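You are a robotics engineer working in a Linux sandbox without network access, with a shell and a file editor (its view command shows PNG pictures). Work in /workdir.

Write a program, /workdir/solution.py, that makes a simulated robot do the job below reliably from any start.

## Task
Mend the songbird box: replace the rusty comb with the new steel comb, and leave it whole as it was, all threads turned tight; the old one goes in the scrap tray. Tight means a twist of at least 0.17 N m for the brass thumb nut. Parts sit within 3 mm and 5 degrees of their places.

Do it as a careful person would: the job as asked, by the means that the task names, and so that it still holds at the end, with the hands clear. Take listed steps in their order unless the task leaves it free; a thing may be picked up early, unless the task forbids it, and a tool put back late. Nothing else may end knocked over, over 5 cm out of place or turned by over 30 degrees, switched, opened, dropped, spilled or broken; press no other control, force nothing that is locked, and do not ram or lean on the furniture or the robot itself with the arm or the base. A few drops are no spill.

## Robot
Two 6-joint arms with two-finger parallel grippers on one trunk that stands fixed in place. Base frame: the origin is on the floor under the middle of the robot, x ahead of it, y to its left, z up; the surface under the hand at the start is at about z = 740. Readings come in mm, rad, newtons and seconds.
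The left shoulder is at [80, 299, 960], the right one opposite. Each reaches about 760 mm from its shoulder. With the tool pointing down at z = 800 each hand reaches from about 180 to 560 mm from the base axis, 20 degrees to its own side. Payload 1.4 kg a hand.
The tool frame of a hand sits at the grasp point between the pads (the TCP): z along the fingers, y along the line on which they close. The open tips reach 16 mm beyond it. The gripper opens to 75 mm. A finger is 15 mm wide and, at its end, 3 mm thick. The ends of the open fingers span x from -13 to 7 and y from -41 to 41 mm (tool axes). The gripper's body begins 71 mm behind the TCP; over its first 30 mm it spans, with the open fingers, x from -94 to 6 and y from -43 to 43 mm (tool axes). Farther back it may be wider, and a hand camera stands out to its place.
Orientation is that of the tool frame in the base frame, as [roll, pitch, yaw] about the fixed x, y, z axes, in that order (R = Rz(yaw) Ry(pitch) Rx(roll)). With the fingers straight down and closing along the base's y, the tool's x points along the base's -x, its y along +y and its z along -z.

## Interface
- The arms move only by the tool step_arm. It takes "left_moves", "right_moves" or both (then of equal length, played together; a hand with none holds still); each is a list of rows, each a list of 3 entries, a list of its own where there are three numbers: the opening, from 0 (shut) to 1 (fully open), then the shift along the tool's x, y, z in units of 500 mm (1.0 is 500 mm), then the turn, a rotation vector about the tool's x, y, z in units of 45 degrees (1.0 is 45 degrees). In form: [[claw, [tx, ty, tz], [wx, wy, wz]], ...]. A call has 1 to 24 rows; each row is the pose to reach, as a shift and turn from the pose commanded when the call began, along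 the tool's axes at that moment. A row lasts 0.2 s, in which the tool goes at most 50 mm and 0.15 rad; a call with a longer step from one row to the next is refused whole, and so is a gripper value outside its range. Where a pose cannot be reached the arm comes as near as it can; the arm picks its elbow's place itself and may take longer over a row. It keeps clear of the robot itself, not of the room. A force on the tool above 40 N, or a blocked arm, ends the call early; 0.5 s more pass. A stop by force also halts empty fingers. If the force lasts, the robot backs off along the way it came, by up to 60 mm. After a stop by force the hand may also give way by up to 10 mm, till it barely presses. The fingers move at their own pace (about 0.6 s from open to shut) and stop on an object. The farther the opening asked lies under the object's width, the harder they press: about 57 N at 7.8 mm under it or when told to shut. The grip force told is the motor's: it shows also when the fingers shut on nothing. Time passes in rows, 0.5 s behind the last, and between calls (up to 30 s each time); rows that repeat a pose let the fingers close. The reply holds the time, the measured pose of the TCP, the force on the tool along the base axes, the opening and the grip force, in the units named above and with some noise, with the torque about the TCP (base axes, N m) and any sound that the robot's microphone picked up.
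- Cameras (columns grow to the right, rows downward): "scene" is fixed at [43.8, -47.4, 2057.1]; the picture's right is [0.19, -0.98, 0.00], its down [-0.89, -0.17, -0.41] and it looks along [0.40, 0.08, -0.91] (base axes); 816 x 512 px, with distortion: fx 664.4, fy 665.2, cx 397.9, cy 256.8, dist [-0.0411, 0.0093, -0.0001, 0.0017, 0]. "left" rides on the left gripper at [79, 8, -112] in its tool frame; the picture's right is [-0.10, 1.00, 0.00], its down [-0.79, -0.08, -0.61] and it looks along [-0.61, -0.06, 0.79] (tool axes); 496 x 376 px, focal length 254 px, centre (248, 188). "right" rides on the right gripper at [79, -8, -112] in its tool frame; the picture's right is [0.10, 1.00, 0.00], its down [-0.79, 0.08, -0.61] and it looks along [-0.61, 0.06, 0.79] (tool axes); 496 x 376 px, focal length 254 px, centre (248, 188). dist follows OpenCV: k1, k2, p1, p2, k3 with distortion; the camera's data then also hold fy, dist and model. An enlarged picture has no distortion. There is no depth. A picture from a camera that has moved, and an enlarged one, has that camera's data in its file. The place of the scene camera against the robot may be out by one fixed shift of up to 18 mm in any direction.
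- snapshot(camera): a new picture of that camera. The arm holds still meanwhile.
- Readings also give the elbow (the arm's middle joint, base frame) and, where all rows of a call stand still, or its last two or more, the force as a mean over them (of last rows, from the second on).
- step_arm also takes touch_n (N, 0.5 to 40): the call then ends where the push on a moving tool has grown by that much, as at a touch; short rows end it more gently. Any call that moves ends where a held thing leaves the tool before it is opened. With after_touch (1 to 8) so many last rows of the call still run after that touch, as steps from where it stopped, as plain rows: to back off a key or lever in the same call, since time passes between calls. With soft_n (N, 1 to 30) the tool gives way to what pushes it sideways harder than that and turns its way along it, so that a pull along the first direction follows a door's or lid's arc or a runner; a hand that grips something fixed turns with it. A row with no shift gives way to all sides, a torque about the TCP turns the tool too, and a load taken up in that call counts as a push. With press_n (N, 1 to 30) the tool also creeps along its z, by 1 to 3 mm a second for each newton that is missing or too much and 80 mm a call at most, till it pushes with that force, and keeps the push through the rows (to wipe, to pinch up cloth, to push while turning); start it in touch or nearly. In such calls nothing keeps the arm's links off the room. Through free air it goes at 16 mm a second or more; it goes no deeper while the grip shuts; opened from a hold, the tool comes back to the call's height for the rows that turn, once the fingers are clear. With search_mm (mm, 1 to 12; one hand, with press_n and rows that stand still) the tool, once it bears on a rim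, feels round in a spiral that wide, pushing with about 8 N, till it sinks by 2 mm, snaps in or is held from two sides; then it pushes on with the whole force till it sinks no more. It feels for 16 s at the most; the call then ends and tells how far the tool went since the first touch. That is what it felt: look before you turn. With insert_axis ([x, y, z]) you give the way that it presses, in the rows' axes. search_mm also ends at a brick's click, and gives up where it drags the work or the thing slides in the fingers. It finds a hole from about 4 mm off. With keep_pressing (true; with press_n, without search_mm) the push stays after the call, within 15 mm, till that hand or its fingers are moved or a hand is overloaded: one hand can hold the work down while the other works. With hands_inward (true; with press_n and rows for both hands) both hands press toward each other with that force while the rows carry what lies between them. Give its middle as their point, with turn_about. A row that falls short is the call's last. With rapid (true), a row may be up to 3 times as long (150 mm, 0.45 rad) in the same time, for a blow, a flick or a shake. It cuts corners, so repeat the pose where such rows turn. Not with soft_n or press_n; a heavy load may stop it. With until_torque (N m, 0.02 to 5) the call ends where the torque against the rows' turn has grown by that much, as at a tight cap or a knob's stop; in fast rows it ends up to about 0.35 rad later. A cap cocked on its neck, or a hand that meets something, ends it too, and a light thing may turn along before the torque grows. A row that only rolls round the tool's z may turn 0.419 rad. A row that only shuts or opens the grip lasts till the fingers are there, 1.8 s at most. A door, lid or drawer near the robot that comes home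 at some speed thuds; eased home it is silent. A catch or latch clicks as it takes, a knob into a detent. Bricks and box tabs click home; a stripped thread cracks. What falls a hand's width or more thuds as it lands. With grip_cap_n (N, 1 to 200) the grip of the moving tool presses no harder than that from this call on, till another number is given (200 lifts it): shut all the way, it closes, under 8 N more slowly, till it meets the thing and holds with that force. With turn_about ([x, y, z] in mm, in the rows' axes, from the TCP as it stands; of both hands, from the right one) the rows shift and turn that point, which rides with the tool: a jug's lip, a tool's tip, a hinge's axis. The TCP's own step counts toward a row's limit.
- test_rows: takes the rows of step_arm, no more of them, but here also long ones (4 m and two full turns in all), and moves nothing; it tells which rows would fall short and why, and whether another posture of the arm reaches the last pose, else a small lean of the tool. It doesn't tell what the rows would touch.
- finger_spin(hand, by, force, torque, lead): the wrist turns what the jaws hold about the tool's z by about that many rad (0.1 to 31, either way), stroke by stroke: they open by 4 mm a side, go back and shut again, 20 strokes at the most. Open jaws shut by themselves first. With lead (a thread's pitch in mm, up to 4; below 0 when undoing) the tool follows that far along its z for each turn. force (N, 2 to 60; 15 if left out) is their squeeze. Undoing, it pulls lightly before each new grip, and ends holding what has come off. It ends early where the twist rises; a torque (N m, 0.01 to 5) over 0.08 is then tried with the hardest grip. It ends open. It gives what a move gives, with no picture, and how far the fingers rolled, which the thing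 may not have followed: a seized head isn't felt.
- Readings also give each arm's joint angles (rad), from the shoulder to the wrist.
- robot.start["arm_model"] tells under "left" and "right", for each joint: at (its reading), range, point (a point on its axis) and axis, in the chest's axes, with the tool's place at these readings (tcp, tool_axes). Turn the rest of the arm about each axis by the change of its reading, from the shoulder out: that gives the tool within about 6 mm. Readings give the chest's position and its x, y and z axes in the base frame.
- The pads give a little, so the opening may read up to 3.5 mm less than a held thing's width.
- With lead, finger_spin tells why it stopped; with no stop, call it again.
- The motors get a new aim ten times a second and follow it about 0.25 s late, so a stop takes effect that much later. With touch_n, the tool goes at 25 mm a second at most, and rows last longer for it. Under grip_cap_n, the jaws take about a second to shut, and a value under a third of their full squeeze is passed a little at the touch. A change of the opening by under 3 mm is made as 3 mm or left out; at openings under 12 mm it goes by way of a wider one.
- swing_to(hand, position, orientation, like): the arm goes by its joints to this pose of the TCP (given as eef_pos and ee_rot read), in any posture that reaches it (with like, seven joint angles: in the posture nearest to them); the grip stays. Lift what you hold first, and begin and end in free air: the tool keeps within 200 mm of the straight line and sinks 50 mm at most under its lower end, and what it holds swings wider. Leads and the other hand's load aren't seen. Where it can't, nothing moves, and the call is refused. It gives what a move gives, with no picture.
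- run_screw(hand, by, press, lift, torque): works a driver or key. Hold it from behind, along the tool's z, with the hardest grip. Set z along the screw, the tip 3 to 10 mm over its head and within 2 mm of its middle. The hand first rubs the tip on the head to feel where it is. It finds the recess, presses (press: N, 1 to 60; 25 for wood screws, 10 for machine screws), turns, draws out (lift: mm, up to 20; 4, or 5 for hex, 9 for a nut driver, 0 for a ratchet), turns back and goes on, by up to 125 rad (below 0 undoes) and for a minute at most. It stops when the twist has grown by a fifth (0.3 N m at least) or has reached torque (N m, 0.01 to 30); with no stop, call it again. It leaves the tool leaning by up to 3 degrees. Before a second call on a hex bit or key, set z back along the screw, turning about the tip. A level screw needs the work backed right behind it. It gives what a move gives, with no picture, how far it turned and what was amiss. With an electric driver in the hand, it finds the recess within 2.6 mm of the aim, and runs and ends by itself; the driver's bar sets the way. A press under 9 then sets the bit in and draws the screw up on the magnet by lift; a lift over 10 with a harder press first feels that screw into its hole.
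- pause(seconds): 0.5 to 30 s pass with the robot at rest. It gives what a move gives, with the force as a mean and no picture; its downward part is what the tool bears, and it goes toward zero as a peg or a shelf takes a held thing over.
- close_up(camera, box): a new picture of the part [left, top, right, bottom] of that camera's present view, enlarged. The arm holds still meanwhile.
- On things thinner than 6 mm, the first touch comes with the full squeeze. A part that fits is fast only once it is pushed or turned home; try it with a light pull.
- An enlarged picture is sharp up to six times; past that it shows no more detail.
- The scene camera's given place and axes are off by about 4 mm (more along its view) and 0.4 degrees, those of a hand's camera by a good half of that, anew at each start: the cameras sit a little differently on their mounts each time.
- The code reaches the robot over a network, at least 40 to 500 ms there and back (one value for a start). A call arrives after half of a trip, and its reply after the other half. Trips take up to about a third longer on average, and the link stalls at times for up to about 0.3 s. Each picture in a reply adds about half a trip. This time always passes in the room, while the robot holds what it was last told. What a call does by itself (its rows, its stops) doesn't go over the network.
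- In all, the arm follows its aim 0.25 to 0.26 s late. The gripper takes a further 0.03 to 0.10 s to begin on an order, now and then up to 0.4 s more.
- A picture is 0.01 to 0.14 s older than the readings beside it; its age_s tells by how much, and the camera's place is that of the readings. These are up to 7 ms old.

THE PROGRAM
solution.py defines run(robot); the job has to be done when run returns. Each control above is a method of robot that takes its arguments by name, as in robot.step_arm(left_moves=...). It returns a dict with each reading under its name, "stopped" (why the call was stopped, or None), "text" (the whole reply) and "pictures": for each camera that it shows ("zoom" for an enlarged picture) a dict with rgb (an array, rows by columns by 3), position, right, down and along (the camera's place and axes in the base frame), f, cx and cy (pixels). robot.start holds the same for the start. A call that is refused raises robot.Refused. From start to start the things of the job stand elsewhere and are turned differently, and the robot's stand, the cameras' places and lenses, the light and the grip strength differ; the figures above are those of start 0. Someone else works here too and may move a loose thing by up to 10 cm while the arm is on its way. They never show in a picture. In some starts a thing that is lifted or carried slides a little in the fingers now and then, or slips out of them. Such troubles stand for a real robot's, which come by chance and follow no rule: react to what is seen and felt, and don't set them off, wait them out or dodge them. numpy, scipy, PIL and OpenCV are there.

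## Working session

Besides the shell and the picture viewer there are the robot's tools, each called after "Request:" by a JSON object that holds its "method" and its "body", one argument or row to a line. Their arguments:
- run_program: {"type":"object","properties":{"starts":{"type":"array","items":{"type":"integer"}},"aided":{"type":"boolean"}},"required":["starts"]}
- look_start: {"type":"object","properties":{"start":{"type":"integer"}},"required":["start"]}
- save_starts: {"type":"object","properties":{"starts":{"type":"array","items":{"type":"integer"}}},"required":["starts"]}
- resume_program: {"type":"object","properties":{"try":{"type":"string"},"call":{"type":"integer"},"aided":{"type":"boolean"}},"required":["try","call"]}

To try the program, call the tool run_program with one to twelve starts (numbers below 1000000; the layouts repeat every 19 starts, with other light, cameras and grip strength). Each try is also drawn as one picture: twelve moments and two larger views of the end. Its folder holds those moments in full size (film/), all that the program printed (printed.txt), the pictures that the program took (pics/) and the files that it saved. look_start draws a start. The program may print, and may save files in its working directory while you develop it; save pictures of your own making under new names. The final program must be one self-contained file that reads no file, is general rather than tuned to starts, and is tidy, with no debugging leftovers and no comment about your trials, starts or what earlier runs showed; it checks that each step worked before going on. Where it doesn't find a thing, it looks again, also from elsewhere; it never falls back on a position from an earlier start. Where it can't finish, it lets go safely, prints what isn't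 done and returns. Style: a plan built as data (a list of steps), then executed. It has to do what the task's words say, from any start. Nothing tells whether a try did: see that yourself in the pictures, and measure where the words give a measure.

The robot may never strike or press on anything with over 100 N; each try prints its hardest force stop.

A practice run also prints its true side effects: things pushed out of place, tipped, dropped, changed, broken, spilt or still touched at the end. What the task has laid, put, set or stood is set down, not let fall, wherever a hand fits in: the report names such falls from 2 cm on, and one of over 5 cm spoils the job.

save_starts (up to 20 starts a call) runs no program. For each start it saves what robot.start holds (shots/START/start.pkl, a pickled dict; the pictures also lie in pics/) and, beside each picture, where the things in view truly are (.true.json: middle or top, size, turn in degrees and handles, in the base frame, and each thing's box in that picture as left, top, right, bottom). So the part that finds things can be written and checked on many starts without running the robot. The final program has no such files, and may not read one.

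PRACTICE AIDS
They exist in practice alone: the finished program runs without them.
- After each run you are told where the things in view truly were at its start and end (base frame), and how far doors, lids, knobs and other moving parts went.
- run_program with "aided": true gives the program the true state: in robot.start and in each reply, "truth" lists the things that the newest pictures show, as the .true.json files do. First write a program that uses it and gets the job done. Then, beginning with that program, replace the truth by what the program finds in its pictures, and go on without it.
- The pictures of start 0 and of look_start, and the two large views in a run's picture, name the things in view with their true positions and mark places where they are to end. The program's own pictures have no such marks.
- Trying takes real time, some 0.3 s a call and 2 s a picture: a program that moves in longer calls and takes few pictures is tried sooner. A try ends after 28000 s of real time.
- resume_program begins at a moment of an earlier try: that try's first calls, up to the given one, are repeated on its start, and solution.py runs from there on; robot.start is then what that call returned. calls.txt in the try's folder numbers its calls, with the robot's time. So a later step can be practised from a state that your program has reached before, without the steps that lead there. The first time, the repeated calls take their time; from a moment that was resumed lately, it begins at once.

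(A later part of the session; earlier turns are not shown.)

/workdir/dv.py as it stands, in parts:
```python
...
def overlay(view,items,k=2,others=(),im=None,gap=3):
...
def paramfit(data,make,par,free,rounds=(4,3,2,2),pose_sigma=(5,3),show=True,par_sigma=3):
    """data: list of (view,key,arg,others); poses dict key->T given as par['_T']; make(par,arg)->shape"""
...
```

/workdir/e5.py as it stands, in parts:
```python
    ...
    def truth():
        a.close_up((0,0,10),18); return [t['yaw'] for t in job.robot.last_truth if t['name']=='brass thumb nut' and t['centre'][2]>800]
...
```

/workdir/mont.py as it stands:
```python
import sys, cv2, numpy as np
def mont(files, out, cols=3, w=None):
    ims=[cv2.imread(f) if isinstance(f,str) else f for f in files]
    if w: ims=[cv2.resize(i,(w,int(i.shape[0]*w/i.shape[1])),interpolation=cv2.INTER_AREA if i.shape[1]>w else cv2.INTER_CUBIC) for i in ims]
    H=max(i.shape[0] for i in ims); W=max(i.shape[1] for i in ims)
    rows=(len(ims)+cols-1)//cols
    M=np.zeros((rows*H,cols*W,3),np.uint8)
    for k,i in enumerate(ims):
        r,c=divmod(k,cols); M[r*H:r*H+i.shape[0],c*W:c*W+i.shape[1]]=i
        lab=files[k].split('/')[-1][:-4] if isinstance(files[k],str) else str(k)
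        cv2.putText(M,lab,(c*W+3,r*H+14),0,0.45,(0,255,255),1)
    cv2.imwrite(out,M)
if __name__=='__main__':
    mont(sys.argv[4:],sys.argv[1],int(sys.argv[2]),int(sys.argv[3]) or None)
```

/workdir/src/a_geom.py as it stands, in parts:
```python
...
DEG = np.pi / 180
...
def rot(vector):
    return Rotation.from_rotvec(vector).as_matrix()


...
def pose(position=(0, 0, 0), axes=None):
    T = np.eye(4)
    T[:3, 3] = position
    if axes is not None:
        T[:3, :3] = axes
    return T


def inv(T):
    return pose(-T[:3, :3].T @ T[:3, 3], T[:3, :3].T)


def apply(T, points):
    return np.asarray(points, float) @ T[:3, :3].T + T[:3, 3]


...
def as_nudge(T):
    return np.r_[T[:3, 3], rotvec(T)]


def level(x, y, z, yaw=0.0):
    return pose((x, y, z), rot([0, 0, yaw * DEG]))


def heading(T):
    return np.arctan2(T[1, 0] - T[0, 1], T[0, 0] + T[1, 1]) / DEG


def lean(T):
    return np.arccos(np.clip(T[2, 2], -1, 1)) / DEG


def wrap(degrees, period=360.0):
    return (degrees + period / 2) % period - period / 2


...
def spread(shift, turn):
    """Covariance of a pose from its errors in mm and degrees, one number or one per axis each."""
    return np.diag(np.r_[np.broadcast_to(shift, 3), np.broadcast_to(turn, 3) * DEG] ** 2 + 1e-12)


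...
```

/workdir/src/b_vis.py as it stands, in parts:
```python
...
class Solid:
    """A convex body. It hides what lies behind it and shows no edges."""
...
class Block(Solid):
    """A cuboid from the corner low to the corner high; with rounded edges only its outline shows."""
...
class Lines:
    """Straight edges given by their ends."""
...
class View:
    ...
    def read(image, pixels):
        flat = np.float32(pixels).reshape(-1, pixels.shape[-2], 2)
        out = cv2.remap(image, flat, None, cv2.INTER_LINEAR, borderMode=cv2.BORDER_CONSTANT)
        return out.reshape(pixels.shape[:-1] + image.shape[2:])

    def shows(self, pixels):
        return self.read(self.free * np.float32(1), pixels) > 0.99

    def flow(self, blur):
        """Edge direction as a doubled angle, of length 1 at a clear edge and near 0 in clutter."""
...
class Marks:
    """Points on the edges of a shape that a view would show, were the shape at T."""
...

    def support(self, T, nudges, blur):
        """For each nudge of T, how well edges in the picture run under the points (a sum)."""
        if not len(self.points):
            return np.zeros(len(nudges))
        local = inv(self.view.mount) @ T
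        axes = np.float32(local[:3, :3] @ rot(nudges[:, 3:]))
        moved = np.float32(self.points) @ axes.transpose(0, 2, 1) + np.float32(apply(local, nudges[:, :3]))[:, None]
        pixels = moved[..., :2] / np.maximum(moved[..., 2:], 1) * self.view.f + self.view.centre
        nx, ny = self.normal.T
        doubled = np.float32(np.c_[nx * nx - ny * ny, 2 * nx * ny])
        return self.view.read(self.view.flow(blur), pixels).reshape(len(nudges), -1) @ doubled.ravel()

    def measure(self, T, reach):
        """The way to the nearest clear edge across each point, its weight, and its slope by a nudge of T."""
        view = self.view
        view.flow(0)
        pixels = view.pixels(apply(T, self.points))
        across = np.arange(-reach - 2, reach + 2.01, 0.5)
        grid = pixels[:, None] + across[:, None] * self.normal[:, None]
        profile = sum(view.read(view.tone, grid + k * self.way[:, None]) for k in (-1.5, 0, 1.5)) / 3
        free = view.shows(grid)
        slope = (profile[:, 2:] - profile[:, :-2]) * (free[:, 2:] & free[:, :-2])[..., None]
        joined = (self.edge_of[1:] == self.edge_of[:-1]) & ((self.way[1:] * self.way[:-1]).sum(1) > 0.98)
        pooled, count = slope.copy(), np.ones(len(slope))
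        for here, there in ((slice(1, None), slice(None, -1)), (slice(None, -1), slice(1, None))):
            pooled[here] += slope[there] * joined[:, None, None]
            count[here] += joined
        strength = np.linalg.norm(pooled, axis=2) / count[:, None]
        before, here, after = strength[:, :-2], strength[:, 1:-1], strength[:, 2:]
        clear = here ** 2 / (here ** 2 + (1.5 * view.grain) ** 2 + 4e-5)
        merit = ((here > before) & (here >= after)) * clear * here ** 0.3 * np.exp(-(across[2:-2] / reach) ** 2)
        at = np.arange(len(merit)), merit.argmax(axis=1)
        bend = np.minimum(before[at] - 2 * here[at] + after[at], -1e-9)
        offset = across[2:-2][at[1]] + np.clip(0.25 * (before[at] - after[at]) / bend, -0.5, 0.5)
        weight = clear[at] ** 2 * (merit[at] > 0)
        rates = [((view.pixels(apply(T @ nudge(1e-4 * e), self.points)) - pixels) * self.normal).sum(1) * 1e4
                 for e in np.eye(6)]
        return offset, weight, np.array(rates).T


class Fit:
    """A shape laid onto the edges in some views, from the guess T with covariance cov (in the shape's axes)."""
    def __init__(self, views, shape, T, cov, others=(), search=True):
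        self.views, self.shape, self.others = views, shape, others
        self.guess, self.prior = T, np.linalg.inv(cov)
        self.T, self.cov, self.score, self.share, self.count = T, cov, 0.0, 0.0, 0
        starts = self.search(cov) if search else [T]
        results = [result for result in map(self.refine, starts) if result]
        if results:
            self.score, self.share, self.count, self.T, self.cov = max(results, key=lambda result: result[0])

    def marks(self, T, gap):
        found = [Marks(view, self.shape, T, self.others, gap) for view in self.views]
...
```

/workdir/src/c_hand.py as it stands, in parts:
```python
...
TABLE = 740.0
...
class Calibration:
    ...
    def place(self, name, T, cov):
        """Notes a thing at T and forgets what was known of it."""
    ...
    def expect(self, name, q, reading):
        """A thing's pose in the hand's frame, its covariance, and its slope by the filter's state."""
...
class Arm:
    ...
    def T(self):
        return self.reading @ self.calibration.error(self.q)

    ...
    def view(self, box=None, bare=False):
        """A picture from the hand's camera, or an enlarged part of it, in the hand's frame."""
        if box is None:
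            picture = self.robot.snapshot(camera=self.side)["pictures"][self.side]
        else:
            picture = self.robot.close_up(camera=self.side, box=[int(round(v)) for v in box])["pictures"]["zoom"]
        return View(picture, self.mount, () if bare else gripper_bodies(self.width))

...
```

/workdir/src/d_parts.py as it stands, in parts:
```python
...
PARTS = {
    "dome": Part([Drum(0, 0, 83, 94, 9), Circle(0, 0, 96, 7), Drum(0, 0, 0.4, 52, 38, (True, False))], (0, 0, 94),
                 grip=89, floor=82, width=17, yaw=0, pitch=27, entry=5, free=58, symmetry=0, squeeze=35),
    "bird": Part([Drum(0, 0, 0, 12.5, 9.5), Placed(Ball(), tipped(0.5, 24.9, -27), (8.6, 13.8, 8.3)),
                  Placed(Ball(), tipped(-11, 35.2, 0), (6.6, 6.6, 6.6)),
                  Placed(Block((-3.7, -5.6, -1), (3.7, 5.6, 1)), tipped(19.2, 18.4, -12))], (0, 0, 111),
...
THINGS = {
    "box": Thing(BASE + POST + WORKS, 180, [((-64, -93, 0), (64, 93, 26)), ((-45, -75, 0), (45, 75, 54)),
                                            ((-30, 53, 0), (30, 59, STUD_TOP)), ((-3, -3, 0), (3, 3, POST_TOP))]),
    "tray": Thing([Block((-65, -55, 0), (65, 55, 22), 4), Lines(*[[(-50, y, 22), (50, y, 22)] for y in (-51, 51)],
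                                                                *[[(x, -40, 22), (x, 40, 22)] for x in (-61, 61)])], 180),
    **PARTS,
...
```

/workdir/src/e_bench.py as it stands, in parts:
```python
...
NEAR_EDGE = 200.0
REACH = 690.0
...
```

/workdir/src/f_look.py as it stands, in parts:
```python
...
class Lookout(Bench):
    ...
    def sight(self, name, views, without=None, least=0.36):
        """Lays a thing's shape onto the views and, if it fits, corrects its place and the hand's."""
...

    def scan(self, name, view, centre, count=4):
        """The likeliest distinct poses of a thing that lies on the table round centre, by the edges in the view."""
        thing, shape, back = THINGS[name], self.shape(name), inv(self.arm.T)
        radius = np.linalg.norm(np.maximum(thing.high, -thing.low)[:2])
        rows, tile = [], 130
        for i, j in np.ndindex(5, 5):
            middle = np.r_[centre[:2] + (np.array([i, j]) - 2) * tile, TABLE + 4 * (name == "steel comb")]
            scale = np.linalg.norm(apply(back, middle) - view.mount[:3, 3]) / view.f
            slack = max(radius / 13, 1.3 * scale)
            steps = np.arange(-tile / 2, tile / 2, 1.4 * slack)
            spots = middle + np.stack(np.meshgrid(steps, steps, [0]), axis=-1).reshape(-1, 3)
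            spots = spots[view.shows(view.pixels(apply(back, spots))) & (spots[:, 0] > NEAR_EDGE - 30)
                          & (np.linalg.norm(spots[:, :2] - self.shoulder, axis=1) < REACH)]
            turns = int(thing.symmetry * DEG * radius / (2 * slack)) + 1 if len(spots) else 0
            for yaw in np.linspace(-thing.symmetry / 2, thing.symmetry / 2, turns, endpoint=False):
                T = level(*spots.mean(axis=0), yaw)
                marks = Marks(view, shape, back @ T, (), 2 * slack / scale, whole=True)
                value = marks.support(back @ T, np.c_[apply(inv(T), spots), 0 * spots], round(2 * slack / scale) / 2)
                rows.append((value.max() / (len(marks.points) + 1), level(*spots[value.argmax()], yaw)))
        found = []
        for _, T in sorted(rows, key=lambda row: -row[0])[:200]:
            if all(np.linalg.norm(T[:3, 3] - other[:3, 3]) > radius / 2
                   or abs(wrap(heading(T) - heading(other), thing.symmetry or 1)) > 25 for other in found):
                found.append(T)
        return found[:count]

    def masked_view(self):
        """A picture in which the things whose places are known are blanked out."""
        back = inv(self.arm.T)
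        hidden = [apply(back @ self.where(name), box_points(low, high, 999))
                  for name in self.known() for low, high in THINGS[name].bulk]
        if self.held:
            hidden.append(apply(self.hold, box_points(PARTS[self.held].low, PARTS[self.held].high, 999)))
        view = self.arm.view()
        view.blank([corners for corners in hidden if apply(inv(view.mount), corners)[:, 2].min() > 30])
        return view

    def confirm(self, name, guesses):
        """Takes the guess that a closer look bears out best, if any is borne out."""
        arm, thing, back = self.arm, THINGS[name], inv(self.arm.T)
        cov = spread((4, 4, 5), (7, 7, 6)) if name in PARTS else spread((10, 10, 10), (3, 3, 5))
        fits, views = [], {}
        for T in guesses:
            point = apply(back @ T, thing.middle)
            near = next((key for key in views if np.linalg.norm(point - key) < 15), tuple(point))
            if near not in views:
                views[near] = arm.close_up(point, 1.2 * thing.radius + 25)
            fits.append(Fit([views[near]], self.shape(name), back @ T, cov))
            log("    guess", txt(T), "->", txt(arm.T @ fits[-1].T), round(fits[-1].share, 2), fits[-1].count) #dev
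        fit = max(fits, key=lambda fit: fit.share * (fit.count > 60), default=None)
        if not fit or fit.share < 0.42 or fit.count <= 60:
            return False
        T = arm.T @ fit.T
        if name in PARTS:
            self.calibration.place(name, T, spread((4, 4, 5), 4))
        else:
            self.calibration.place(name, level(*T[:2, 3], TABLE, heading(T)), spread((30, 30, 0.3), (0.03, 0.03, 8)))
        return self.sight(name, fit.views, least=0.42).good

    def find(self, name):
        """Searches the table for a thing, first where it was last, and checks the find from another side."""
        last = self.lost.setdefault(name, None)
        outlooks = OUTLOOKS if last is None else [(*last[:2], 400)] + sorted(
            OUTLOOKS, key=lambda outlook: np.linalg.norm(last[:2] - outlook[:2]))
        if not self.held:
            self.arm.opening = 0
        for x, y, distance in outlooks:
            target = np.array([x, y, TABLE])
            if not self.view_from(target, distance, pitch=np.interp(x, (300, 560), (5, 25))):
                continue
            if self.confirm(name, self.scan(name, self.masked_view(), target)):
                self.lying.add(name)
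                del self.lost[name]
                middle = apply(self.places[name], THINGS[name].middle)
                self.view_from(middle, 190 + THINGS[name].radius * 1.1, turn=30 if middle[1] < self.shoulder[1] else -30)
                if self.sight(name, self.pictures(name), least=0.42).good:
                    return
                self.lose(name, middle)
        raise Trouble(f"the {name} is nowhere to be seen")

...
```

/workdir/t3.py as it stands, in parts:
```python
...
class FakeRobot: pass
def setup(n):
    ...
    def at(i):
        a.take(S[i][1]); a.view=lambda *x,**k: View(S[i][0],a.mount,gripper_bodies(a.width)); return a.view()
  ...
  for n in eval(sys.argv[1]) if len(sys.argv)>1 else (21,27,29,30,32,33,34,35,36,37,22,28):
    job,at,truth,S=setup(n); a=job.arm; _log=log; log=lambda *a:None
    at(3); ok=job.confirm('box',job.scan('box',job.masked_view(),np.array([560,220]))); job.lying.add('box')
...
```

```bash
cd /workdir && cat >> dv.py <<'E'
VERBOSE=[False]
def log(*a):
    if VERBOSE[0]: print(*a)
def txt(T): return f'({T[0,3]:.0f},{T[1,3]:.0f},{T[2,3]:.0f},{heading(T):.0f}|{lean(T):.0f})'
E
sed -i '/^def log/d;/^def txt/d;s/; _log=log; log=lambda \*a:None//' t3.py && python t3.py
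```

```text
21 box True [530.0, 140.0] (544,140,740,-1|0) [np.float64(0.72), np.float64(0.69), np.float64(0.71)]
   tray [602.0, -69.0] -11.0 ['(614,-68,740,-13|0)', '(605,-59,740,81|0)'] True (615,-72,740,-13|0)
   comb (609,393,0,40|0) 11 747.5
       3 ['(712,259,744,92|0)', '(550,378,744,48|0)', '(707,259,744,66|0)', '(550,334,744,145|0)', '(723,259,744,-92|0)', '(701,259,744,119|0)'] 1.3s
       2 ['(707,272,744,83|0)', '(566,360,744,-127|0)', '(544,375,744,57|0)', '(723,208,744,101|0)', '(718,202,744,66|0)', '(621,371,744,-110|0)'] 1.9s
       5 ['(707,272,744,83|0)', '(630,397,744,48|0)', '(582,316,744,-40|0)', '(712,219,744,101|0)', '(707,267,744,110|0)', '(582,380,744,-127|0)'] 0.9s
      -> (626,393,745,40|11) 0.73
27 box True [530.0, 140.0] (527,140,740,-1|0) [np.float64(0.7), np.float64(0.69), np.float64(0.61)]
   tray [605.0, -65.0] -6.0 ['(596,-68,740,-4|0)', '(587,-50,740,-90|0)'] True (601,-69,740,-8|0)
   comb (643,348,0,-40|0) 7 743.5
       3 ['(641,345,744,-48|0)', '(696,270,744,92|0)', '(685,323,744,101|0)', '(621,329,744,145|0)', '(647,351,744,136|0)', '(621,340,744,119|0)'] 1.8s
       2 ['(647,349,744,-40|0)', '(696,311,744,75|0)', '(696,311,744,101|0)', '(691,241,744,66|0)', '(544,402,744,101|0)', '(691,213,744,101|0)'] 2.1s
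       5 ['(647,354,744,-40|0)', '(621,338,744,136|0)', '(647,354,744,136|0)', '(696,153,744,101|0)', '(701,283,744,83|0)', '(707,159,744,57|0)'] 1.0s
      -> (641,354,750,-41|7) 0.67
29 box True [530.0, 140.0] (532,138,740,-0|0) [np.float64(0.75), np.float64(0.71), np.float64(0.7)]
   tray [601.0, -75.0] -5.0 ['(596,-77,740,-4|0)', '(587,-68,740,-90|0)'] True (587,-66,740,-96|0)
   comb (596,335,0,173|0) 11 749.5
       3 ['(604,334,744,171|0)', '(701,264,744,92|0)', '(604,356,744,-4|0)', '(652,345,744,75|0)', '(652,345,744,101|0)', '(701,264,744,66|0)'] 1.6s
       2 ['(701,289,744,75|0)', '(701,219,744,66|0)', '(604,332,744,171|0)', '(701,241,744,101|0)', '(701,289,744,101|0)', '(550,761,744,92|0)'] 2.0s
       5 ['(604,311,744,171|0)', '(701,245,744,83|0)', '(701,224,744,57|0)', '(707,278,744,92|0)', '(696,250,744,110|0)', '(599,332,744,-13|0)'] 0.9s
      -> (702,227,741,58|31) 0.49
30 box True [530.0, 190.0] (523,192,740,0|0) [np.float64(0.71), np.float64(0.69), np.float64(0.69)]
   tray [593.0, -24.0] -9.0 ['(587,-22,740,-13|0)', '(578,-13,740,81|0)'] True (588,-26,740,-9|0)
   comb (644,391,0,-169|0) 18 751.5
       3 ['(566,400,744,92|0)', '(599,400,744,-92|0)', '(571,405,744,66|0)', '(621,372,744,171|0)', '(641,415,744,13|0)', '(593,400,744,-119|0)'] 1.8s
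       2 ['(712,267,744,75|0)', '(571,402,744,83|0)', '(712,272,744,101|0)', '(593,402,744,-83|0)', '(729,261,744,-101|0)', '(712,267,744,48|0)'] 1.9s
       5 ['(641,391,744,-171|0)', '(718,272,744,83|0)', '(566,408,744,83|0)', '(718,224,744,101|0)', '(593,397,744,-101|0)', '(712,267,744,110|0)'] 1.0s
      -> (636,397,749,-169|18) 0.81
32 box True [530.0, 140.0] (521,133,740,-1|0) [np.float64(0.67), np.float64(0.63), np.float64(0.59)]
   tray [605.0, -73.0] 14.0 ['(587,-77,740,13|0)', '(578,-77,740,-73|0)'] True (593,-83,740,13|0)
   comb (565,368,0,72|0) 8 749.5
       3 ['(561,361,744,75|0)', '(588,351,744,-110|0)', '(680,367,744,101|0)', '(680,345,744,75|0)', '(685,281,744,92|0)', '(701,378,744,-75|0)'] 1.6s
       2 ['(566,360,744,75|0)', '(680,327,744,75|0)', '(712,219,744,92|0)', '(588,354,744,-110|0)', '(729,224,744,-66|0)', '(696,327,744,-101|0)'] 2.0s
       5 ['(561,365,744,75|0)', '(734,219,744,-75|0)', '(685,208,744,101|0)', '(685,164,744,110|0)', '(691,213,744,57|0)', '(561,365,744,-110|0)'] 1.3s
      -> (559,364,751,72|9) 0.68
33 box True [530.0, 190.0] (539,192,740,-1|0) [np.float64(0.67), np.float64(0.65), np.float64(0.68)]
   tray [607.0, 1.0] 0.0 ['(605,5,740,4|0)', '(605,14,740,-90|0)'] True (615,-1,740,-4|0)
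   comb (600,511,0,-24|0) 8 745.5
       3 ['(610,513,744,-22|0)', '(604,431,744,-75|0)', '(718,323,744,101|0)', '(599,497,744,-180|0)', '(615,481,744,101|0)', '(599,497,744,154|0)'] 1.3s
       2 ['(615,516,744,-22|0)', '(712,354,744,75|0)', '(604,505,744,171|0)', '(712,354,744,101|0)', '(718,327,744,110|0)', '(571,451,744,101|0)'] 1.6s
       5 ['(610,521,744,-22|0)', '(610,521,744,162|0)', '(712,375,744,75|0)', '(712,375,744,101|0)', '(707,202,744,92|0)', '(712,311,744,48|0)'] 1.1s
      -> (713,380,748,74|30) 0.0
34 box True [530.0, 190.0] (537,188,740,-1|0) [np.float64(0.64), np.float64(0.62), np.float64(0.64)]
   tray [622.0, 15.0] -3.0 ['(623,14,740,-4|0)', '(614,25,740,-90|0)'] True (639,21,740,-93|0)
   comb (571,425,0,135|0) 11 749.5
       3 ['(588,420,744,-75|0)', '(566,415,744,110|0)', '(604,442,744,-57|0)', '(577,420,744,136|0)', '(723,323,744,101|0)', '(658,437,744,-75|0)'] 1.4s
       2 ['(582,424,744,127|0)', '(604,441,744,-48|0)', '(718,354,744,75|0)', '(593,424,744,-75|0)', '(712,360,744,101|0)', '(610,451,744,110|0)'] 1.6s
       5 ['(604,446,744,-48|0)', '(593,424,744,136|0)', '(723,360,744,92|0)', '(718,283,744,66|0)', '(718,219,744,57|0)', '(599,430,744,-75|0)'] 1.0s
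      -> (583,428,751,134|12) 0.7
35 box True [480.0, 190.0] (488,194,740,-0|0) [np.float64(0.68), np.float64(0.67), np.float64(0.63)]
   tray [546.0, -18.0] 10.0 ['(550,-13,740,13|0)', '(541,-13,740,-81|0)'] True (552,-16,740,8|0)
   comb (522,414,0,54|0) 10 750.5
       3 ['(533,420,744,57|0)', '(680,15,744,83|0)', '(647,329,744,101|0)', '(533,420,744,-127|0)', '(674,15,744,57|0)', '(599,411,744,75|0)'] 1.6s
       2 ['(533,419,744,57|0)', '(652,349,744,92|0)', '(615,413,744,-101|0)', '(533,419,744,-127|0)', '(604,413,744,75|0)', '(663,283,744,110|0)'] 1.8s
       5 ['(533,419,744,-127|0)', '(517,424,744,48|0)', '(647,343,744,75|0)', '(652,305,744,110|0)', '(652,283,744,66|0)', '(647,349,744,101|0)'] 1.5s
      -> (531,421,750,54|10) 0.78
36 box True [530.0, 190.0] (543,189,740,-1|0) [np.float64(0.71), np.float64(0.72), np.float64(0.72)]
   tray [608.0, -25.0] 0.0 ['(614,-22,740,-4|0)', '(605,-22,740,-90|0)'] True (618,-28,740,-1|0)
   comb (680,452,0,168|0) 6 742.5
       3 ['(729,323,744,101|0)', '(571,437,744,-57|0)', '(723,323,744,75|0)', '(615,464,744,136|0)', '(621,475,744,-48|0)', '(577,475,744,-145|0)'] 1.5s
       2 ['(729,354,744,75|0)', '(723,360,744,101|0)', '(550,424,744,127|0)', '(571,441,744,-57|0)', '(718,267,744,66|0)', '(729,321,744,119|0)'] 1.7s
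       5 ['(734,360,744,83|0)', '(723,235,744,92|0)', '(734,311,744,57|0)', '(696,451,744,162|0)', '(729,321,744,110|0)', '(729,235,744,66|0)'] 0.9s
      -> (684,452,752,168|5) 0.73
37 box True [530.0, 190.0] (519,182,740,-1|0) [np.float64(0.6), np.float64(0.58), np.float64(0.63)]
   tray [615.0, -23.0] 3.0 ['(605,-32,740,4|0)', '(596,-32,740,-90|0)'] True (605,-36,740,1|0)
   comb (603,405,0,-113|0) 9 751.5
       3 ['(599,400,744,-119|0)', '(658,411,744,-92|0)', '(621,411,744,83|0)', '(577,400,744,66|0)', '(621,405,744,-92|0)', '(652,415,744,83|0)'] 1.8s
       2 ['(599,397,744,-119|0)', '(571,402,744,75|0)', '(696,245,744,83|0)', '(561,408,744,48|0)', '(625,484,744,4|0)', '(582,402,744,-92|0)'] 1.9s
       5 ['(593,397,744,-119|0)', '(582,397,744,-92|0)', '(685,213,744,101|0)', '(685,241,744,83|0)', '(696,208,744,57|0)', '(561,397,744,75|0)'] 1.5s
      -> (595,395,742,-113|8) 0.41
22 box True [530.0, 140.0] (545,135,740,-1|0) [np.float64(0.68), np.float64(0.62), np.float64(0.66)]
   tray [604.0, -71.0] 19.0 ['(605,-77,740,21|0)', '(596,-68,740,-64|0)'] True (613,-76,740,18|0)
   comb (620,360,0,105|0) 0 745.5
       3 ['(621,351,744,110|0)', '(621,351,744,83|0)', '(630,356,744,136|0)', '(630,356,744,-75|0)', '(533,329,744,75|0)', '(561,318,744,-110|0)'] 1.6s
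       2 ['(707,245,744,83|0)', '(641,354,744,101|0)', '(701,241,744,110|0)', '(555,272,744,162|0)', '(561,321,744,-110|0)', '(577,283,744,-22|0)'] 1.8s
       5 ['(641,360,744,101|0)', '(712,245,744,83|0)', '(707,170,744,101|0)', '(641,360,744,-75|0)', '(610,360,744,92|0)', '(712,159,744,57|0)'] 0.9s
      -> (637,359,748,104|1) 0.67
28 box True [480.0, 240.0] (491,240,740,-0|0) [np.float64(0.66), np.float64(0.62), np.float64(0.68)]
   tray [567.0, 57.0] -12.0 ['(578,53,740,-13|0)', '(568,71,740,81|0)'] True (580,54,740,-13|0)
   comb (630,494,0,149|0) 0 745.5
       3 ['(691,21,744,101|0)', '(691,25,744,75|0)', '(641,497,744,145|0)', '(621,481,744,127|0)', '(621,481,744,154|0)', '(539,475,744,66|0)'] 1.3s
       2 ['(674,327,744,83|0)', '(647,495,744,154|0)', '(566,462,744,-119|0)', '(539,479,744,66|0)', '(669,327,744,110|0)', '(561,435,744,154|0)'] 1.6s
       5 ['(663,516,744,-31|0)', '(647,501,744,145|0)', '(680,327,744,75|0)', '(669,294,744,101|0)', '(652,505,744,171|0)', '(604,451,744,-119|0)'] 1.0s
      -> (640,497,747,149|1) 0.52
```

```bash
cd /workdir && python - <<'E'
s=open('src/f_look.py').read()
i=s.index('    def scan('); j=s.index('    def masked_view(')
s=s[:i]+'''    def scan(self, name, view, centre, tiles, count):
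        """The likeliest distinct poses of a thing that lies on the table round centre, by the edges in the view."""
        thing, shape, back = THINGS[name], self.shape(name), inv(self.arm.T)
        radius = np.linalg.norm(np.maximum(thing.high, -thing.low)[:2])
        rows, tile = [], 130
        for index in np.ndindex(tiles, tiles):
            middle = np.r_[centre[:2] + (np.array(index) - (tiles - 1) / 2) * tile, TABLE + 6 * (name == "steel comb")]
            scale = np.linalg.norm(apply(back, middle) - view.mount[:3, 3]) / view.f
            slack = max(radius / 16, 1.3 * scale)
            steps = np.arange(-tile / 2, tile / 2, 1.4 * slack)
            spots = middle + np.stack(np.meshgrid(steps, steps, [0]), axis=-1).reshape(-1, 3)
            spots = spots[view.shows(view.pixels(apply(back, spots))) & (spots[:, 0] > NEAR_EDGE - 30)
                          & (np.linalg.norm(spots[:, :2] - self.shoulder, axis=1) < REACH)]
            turns = int(thing.symmetry * DEG * radius / (2 * slack)) + 1 if len(spots) else 0
            for yaw in np.linspace(-thing.symmetry / 2, thing.symmetry / 2, turns, endpoint=False):
                T = level(*spots.mean(axis=0), yaw)
                marks = Marks(view, shape, back @ T, (), 2 * slack / scale, whole=True)
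                value = marks.likeness(back @ T, apply(inv(T), spots), round(2 * slack / scale) / 2)
                rows.append((value.max(), level(*spots[value.argmax()], yaw)))
        found = []
        for _, T in sorted(rows, key=lambda row: -row[0]):
            if len(found) < count and all(
                    np.linalg.norm(T[:3, 3] - other[:3, 3]) > (40 if tiles > 1 else radius / 4)
                    or tiles == 1 and abs(wrap(heading(T) - heading(other), thing.symmetry or 1)) > 25 for other in found):
                found.append(T)
        return found

'''+s[j:]
i=s.index('    def confirm('); j=s.index('    def find(')
s=s[:i]+'''    def identify(self, name, view, guess):
        """The best fit of a thing about the guess, and its pose."""
        arm, fits = self.arm, []
        cov = spread((4, 4, 5), (7, 7, 6)) if name in PARTS else spread((8, 8, 0.3), (0.03, 0.03, 5))
        for T in self.scan(name, view, guess[:3, 3], 1, 4):
            self.calibration.place(name, T, cov)
            fits.append(Fit([view], self.shape(name), *self.calibration.expect(name, arm.q, arm.reading)[:2]))
            log("    guess", txt(T), "->", txt(arm.T @ fits[-1].T), round(fits[-1].share, 2), round(fits[-1].merit, 2), fits[-1].count) #dev
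        return max(fits, key=lambda fit: fit.merit, default=None)

'''+s[j:]
open('src/f_look.py','w').write(s)
s=open('src/b_vis.py').read()
i=s.index('    def support('); j=s.index('    def measure(')
s=s[:i]+'''    def agreement(self, moved, blur):
        """How well edges in the picture run under each point, for sets of the points in the camera's frame."""
        pixels = moved[..., :2] / np.maximum(moved[..., 2:], 1) * self.view.f + self.view.centre
        flow, (nx, ny) = self.view.read(self.view.flow(blur), pixels), np.float32(self.normal.T)
        return flow[..., 0] * (nx * nx - ny * ny) + flow[..., 1] * (2 * nx * ny)

    def support(self, T, nudges, blur):
        """The summed agreement for each nudge of T."""
        local = inv(self.view.mount) @ T
        axes, shifts = np.float32(local[:3, :3] @ rot(nudges[:, 3:])), np.float32(apply(local, nudges[:, :3]))
        return self.agreement(np.float32(self.points) @ axes.transpose(0, 2, 1) + shifts[:, None], blur).sum(axis=1)

    def likeness(self, T, shifts, blur):
        """A score for each shift of T that is high only where the edges of all directions agree."""
        local = inv(self.view.mount) @ T
        moved = np.float32(apply(local, self.points)) + np.float32(shifts @ local[:3, :3].T)[:, None]
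        weights = np.float32(self.way @ [[1, 0.7, 0, -0.7], [0, 0.7, 1, 0.7]]) ** 6
        means = self.agreement(moved, blur) @ weights / (weights.sum(axis=0) + 1)
        shares = np.sqrt(weights.sum(axis=0) + 1e-6)
        return np.log(np.maximum(means, 0.03)) @ shares / shares.sum()

'''+s[j:]
s=s.replace('''            self.score, self.share, self.count, self.T, self.cov = max(results, key=lambda result: result[0])
''','''            self.score, self.share, self.count, self.T, self.cov = max(results, key=lambda result: result[0])
        self.merit = (self.score + 0.25 * self.count) / (self.count + 30)
''')
open('src/b_vis.py','w').write(s)
s=open('t3.py').read()
s=s[:s.index("    job,at,truth,S=setup(n); a=job.arm")]+'''    job,at,truth,S=setup(n); a=job.arm; import dv
    def take(name,v,g,cov):
        f=job.identify(name,v,g); T=a.T@f.T
        job.calibration.place(name,T if name in PARTS else level(*T[:2,3],TABLE,heading(T)),cov); job.lying.add(name); job.sight(name,[v]); return f
    v=at(3); f=take('box',v,job.scan('box',job.masked_view(),np.array([560,220]),5,2)[0],spread((30,30,.3),(.03,.03,8)))
    sh=[round(float(job.sight('box',[at(i)]).share),2) for i in (2,4,3)]
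    print(n,'box',round(f.merit,2),truth['songbird box']['centre'][:2],txt(job.places['box']),sh)
    v=at(3); t=truth['scrap tray']; c=job.scan('tray',job.masked_view(),np.array([560,220]),5,2); f=take('tray',v,c[0],spread((30,30,.3),(.03,.03,8)))
    print('   tray',t['centre'][:2],t['yaw']+90,[txt(x) for x in c[:2]],round(f.merit,2),txt(job.places['tray']))
    t=truth['steel comb']; C=level(*t['centre'][:2],0,t['yaw']+90)@pose((0,11.7,0)); out=[]
    for i in (3,2,5):
        at(i); c=job.scan('steel comb',job.masked_view(),np.array([560,220 if i==3 else 440]),5,8)
        out.append([k for k,x in enumerate(c) if np.linalg.norm(x[:2,3]-C[:2,3])<50][:1])
    print('   comb',txt(C),t['tilt'],'rank',out,end=' ')
    for i in (6,8):
        dv.VERBOSE[0]=len(sys.argv)>2
        v=at(i); f=job.identify('steel comb',v,C@pose((20,-20,0))); print(txt(a.T@f.T),round(f.merit,2),end=' ')
        dv.VERBOSE[0]=False
    v=at(5); f=job.identify('steel comb',v,level(720,250,740)); print('false',f and round(f.merit,2))
'''
open('t3.py','w').write(s)
E
time python t3.py
```

```text
21 box 0.62 [530.0, 140.0] (544,140,740,-1|0) [0.72, 0.69, 0.71]
   tray [602.0, -69.0] -11.0 ['(607,-68,740,-7|0)', '(584,352,740,-35|0)'] 0.44 (614,-72,740,-13|0)
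   comb (609,393,0,40|0) 11 rank [[2], [5], [2]] (627,393,746,40|11) 0.77 (633,363,739,134|11) 0.29 false 0.37
27 box 0.56 [530.0, 140.0] (527,140,740,-1|0) [0.7, 0.69, 0.62]
   tray [605.0, -65.0] -6.0 ['(599,-68,740,-7|0)', '(744,322,740,14|0)'] 0.44 (600,-69,740,-9|0)
   comb (643,348,0,-40|0) 7 rank [[0], [0], [0]] (642,354,750,-41|7) 0.67 (642,355,749,-42|6) 0.65 false 0.25
29 box 0.64 [530.0, 140.0] (532,138,740,-0|0) [0.75, 0.71, 0.7]
   tray [601.0, -75.0] -5.0 ['(599,-75,740,-7|0)', '(599,360,740,-7|0)'] 0.45 (603,-80,740,-7|0)
   comb (596,335,0,173|0) 11 rank [[0], [0], [0]] (569,353,742,81|22) 0.45 (574,364,734,82|29) 0.42 false 0.44
30 box 0.64 [530.0, 190.0] (523,192,740,0|0) [0.71, 0.7, 0.7]
   tray [593.0, -24.0] -9.0 ['(584,-23,740,-7|0)', '(614,404,740,-7|0)'] 0.45 (588,-26,740,-9|0)
   comb (644,391,0,-169|0) 18 rank [[1], [6], [1]] (579,413,736,84|24) 0.35 (637,398,752,11|14) 0.62 false 0.43
32 box 0.52 [530.0, 140.0] (522,133,740,-1|0) [0.66, 0.63, 0.59]
   tray [605.0, -73.0] 14.0 ['(592,-83,740,14|0)', '(599,360,740,-7|0)'] 0.49 (576,-76,740,-78|0)
   comb (565,368,0,72|0) 8 rank [[0], [5], [0]] (560,364,750,71|9) 0.65 (578,329,751,170|21) 0.45 false 0.49
33 box 0.61 [530.0, 190.0] (539,192,740,-1|0) [0.67, 0.65, 0.68]
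   tray [607.0, 1.0] 0.0 ['(614,-1,740,0|0)', '(607,445,740,14|0)'] 0.46 (606,11,740,89|0)
   comb (600,511,0,-24|0) 8 rank [[2], [1], [0]] (610,517,746,-24|7) 0.6 (612,518,743,-26|7) 0.6 false 0.32
34 box 0.59 [530.0, 190.0] (537,188,740,-1|0) [0.64, 0.62, 0.64]
   tray [622.0, 15.0] -3.0 ['(622,14,740,-7|0)', '(592,430,740,14|0)'] 0.37 (640,22,740,87|0)
   comb (571,425,0,135|0) 11 rank [[1], [0], [0]] (591,426,736,-72|20) 0.33 (601,400,756,-168|11) 0.39 false 0.32
35 box 0.58 [480.0, 190.0] (488,195,740,-0|0) [0.68, 0.67, 0.64]
   tray [546.0, -18.0] 10.0 ['(547,-16,740,7|0)', '(562,422,740,-7|0)'] 0.45 (552,-16,740,8|0)
   comb (522,414,0,54|0) 10 rank [[0], [1], [0]] (532,420,750,54|11) 0.7 (598,409,753,85|13) 0.41 false 0.31
36 box 0.6 [530.0, 190.0] (543,189,740,-1|0) [0.71, 0.72, 0.72]
   tray [608.0, -25.0] 0.0 ['(614,-23,740,0|0)', '(584,430,740,35|0)'] 0.47 (618,-29,740,-1|0)
   comb (680,452,0,168|0) 6 rank [[2], [2], [0]] (685,452,752,168|5) 0.76 (684,454,752,168|5) 0.68 false 0.33
37 box 0.53 [530.0, 190.0] (519,182,740,-1|0) [0.59, 0.58, 0.63]
   tray [615.0, -23.0] 3.0 ['(599,-30,740,0|0)', '(599,415,740,7|0)'] 0.46 (604,-36,740,0|0)
   comb (603,405,0,-113|0) 9 rank [[0], [2], [0]] (597,395,743,-114|7) 0.65 (636,410,752,91|14) 0.38 false 0.26
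22 box 0.51 [530.0, 140.0] (545,135,740,-1|0) [0.68, 0.61, 0.66]
   tray [604.0, -71.0] 19.0 ['(607,-75,740,21|0)', '(570,322,740,-14|0)'] 0.49 (596,-72,740,-73|0)
   comb (620,360,0,105|0) 0 rank [[1], [1], [0]] (639,359,749,104|1) 0.7 (635,360,751,104|1) 0.62 false 0.36
28 box 0.59 [480.0, 240.0] (491,240,740,-0|0) [0.66, 0.62, 0.67]
   tray [567.0, 57.0] -12.0 ['(577,55,740,-14|0)', '(577,452,740,-28|0)'] 0.4 (580,54,740,-13|0)
   comb (630,494,0,149|0) 0 rank [[2], [1], [0]] (642,498,749,149|1) 0.7 (632,505,756,149|2) 0.58 false 0.29
real	2m52.129s
user	2m37.658s
sys	0m2.243s
```

```bash
cd /workdir && cat > t4.py <<'E'
from t3 import *
ims=[]; data=[]; par=dict(_T={},a=65,b=55,r=4,ia=61,ib=51,h=22,lo=0)
def make(p,arg): return [Block((-p['a'],-p['b'],p['lo']),(p['a'],p['b'],p['h']),p['r']),Lines(*[[(-48,y,p['h']),(48,y,p['h'])] for y in(-p['ib'],p['ib'])],*[[(x,-38,p['h']),(x,38,p['h'])] for x in(-p['ia'],p['ia'])])]
for n in (27,29,30,32,34,35):
    job,at,truth,S=setup(n); a=job.arm
    v=at(3); job.calibration.place('box',level(*truth['songbird box']['centre'][:2],740),spread((1,1,.3),(.03,.03,.3))); job.lying.add('box')
    for i in (3,2,4,3): job.sight('box',[at(i)])
    t=truth['scrap tray']; job.calibration.place('tray',level(*t['centre'][:2],740,t['yaw']+90),spread((1,1,.3),(.03,.03,.5)))
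    for i in (4,9):
        v=at(i); f=job.sight('tray',[v]); print(n,round(f.share,2),as_nudge(inv(f.guess)@f.T)); par['_T'][n,i]=f.T; data.append((v,(n,i),None,()))
    ims.append(overlay(v,[(THINGS['tray'].shape,f.T)],k=3)[60:560,380:1120])
mont(ims,'v/a.png',3,650)
paramfit(data,make,par,['a','b','r','ia','ib','h'],pose_sigma=(1.5,0.3))
E
python t4.py
```

```text
27 0.45 [ 0.98  0.14  0.76 -0.   -0.    0.  ]
27 0.59 [ 2.63 -0.36  5.67 -0.01 -0.01 -0.  ]
29 0.46 [ 0.8   0.    0.55 -0.   -0.    0.  ]
29 0.64 [ 3.14 -0.51 -0.93 -0.   -0.01 -0.01]
30 0.49 [ 0.58  0.68  0.4   0.   -0.    0.  ]
30 0.53 [-0.33 -3.54  5.55 -0.   -0.01 -0.  ]
32 0.47 [-0.25 -1.98  1.08 -0.   -0.   -0.  ]
32 0.54 [-0.17 -2.29  3.93 -0.   -0.    0.  ]
34 0.5 [ 0.55 -0.04  0.15 -0.   -0.    0.  ]
34 0.42 [ 3.67  2.73  5.16 -0.   -0.01  0.01]
35 0.51 [-0.73 -1.81  0.08 -0.    0.   -0.  ]
35 0.6 [ 2.61 -1.1   3.58 -0.01 -0.01  0.  ]Traceback (most recent call last):
  File "/workdir/t4.py", line 13, in <module>
    paramfit(data,make,par,['a','b','r','ia','ib','h'],pose_sigma=(1.5,0.3))
    ~~~~~~~~^^^^^^^^^^^^^^^^^^^^^^^^^^^^^^^^^^^^^^^^^^^^^^^^^^^^^^^^^^^^^^^^
  File "/workdir/dv.py", line 61, in paramfit
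    J=np.vstack(Js);off=np.concatenate(offs);w0=np.concatenate(ws)
    return _nx.concatenate(arrs, 0, dtype=dtype, casting=casting)
           ~~~~~~~~~~~~~~~^^^^^^^^^^^^^^^^^^^^^^^^^^^^^^^^^^^^^^^
ValueError: need at least one array to concatenate
```

View /workdir/v/a.png

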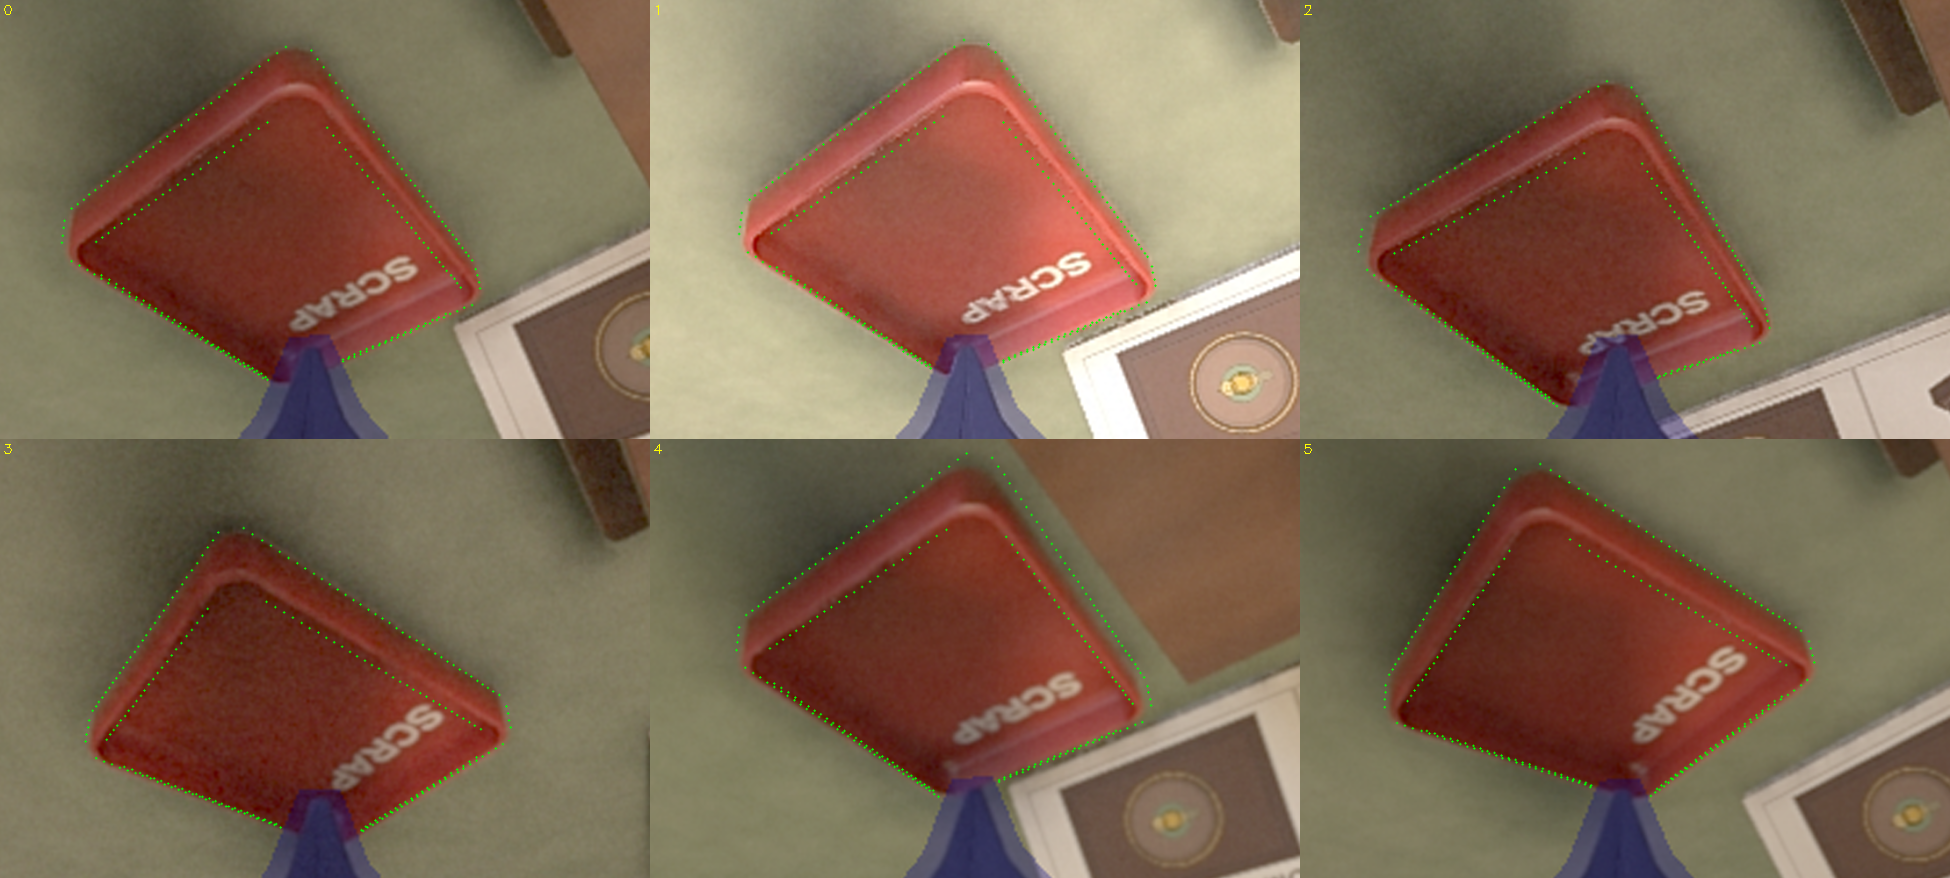

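```bash
cd /workdir && cat > t4.py <<'E'
from t3 import *
ims=[]; data=[]; par=dict(_T={},a=64.5,b=54.5,fa=61,fb=51,h=21.5)
def rect(a,b,z,cut=13): return Lines(*[[(cut-a,y,z),(a-cut,y,z)] for y in(-b,b)],*[[(x,cut-b,z),(x,b-cut,z)] for x in(-a,a)])
def make(p,arg):
    top,foot=rect(p['a'],p['b'],p['h']),rect(p['fa'],p['fb'],0); return [top,foot,Solid(np.vstack([top.corners,foot.corners]))]
THINGS['tray'].shape=make(par,0)
for n in (27,29,30,32,34,35,37,22,28):
    job,at,truth,S=setup(n); a=job.arm
    v=at(3); job.calibration.place('box',level(*truth['songbird box']['centre'][:2],740),spread((1,1,.3),(.03,.03,.3))); job.lying.add('box')
    for i in (3,2,4,3): job.sight('box',[at(i)])
    t=truth['scrap tray']; job.calibration.place('tray',level(*t['centre'][:2],740,t['yaw']+90),spread((1,1,.3),(.03,.03,.5)))
    for i in (4,9):
        v=at(i); f=job.sight('tray',[v]); print(n,round(f.share,2),as_nudge(inv(f.guess)@f.T)); par['_T'][n,i]=f.T; data.append((v,(n,i),None,()))
paramfit(data,make,par,['a','b','fa','fb'],pose_sigma=(1.5,0.3),par_sigma=1.5)
for v,k,_,_ in data[1:12:2]: ims.append(overlay(v,[(make(par,0),par['_T'][k])],k=3)[60:560,380:1120])
mont(ims,'v/a.png',3,500)
E
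python t4.py
```

```text
27 0.61 [ 0.54 -0.09 -0.02 -0.    0.    0.  ]
27 0.74 [-0.15  2.44  7.31 -0.   -0.01 -0.  ]
29 0.59 [ 0.53  0.26  0.05  0.   -0.    0.  ]
29 0.81 [ 0.35  1.87  0.43  0.   -0.   -0.  ]
30 0.6 [ 0.98  0.14  0.33 -0.   -0.    0.  ]
30 0.7 [-1.75 -0.65  5.61 -0.   -0.   -0.  ]
32 0.68 [-0.95 -1.8   0.21 -0.    0.   -0.  ]
32 0.74 [-0.79 -0.68  4.44 -0.01 -0.    0.01]
34 0.61 [ 0.26  0.55  0.06  0.   -0.    0.  ]
34 0.72 [ 3.87  1.14  2.86 -0.   -0.01  0.  ]
35 0.66 [-1.47 -0.14 -0.46 -0.    0.   -0.  ]
35 0.8 [-0.53  1.38  4.41 -0.   -0.    0.  ]
37 0.6 [ 1.74 -0.27  1.58 -0.   -0.    0.  ]
37 0.63 [-2.52 -1.51 -0.25  0.    0.   -0.  ]
22 0.6 [-1.86  0.34 -2.02  0.    0.   -0.  ]
22 0.66 [ 3.56 -0.88  4.73 -0.01 -0.01  0.  ]
28 0.68 [-1.3  -3.2  -1.37 -0.    0.   -0.01]
28 0.71 [ 5.54  4.29  3.65 -0.   -0.01 -0.  ]
share 0.72 a=64.66(0.21) b=54.49(0.15) fa=60.66(0.24) fb=51.03(0.19)
```

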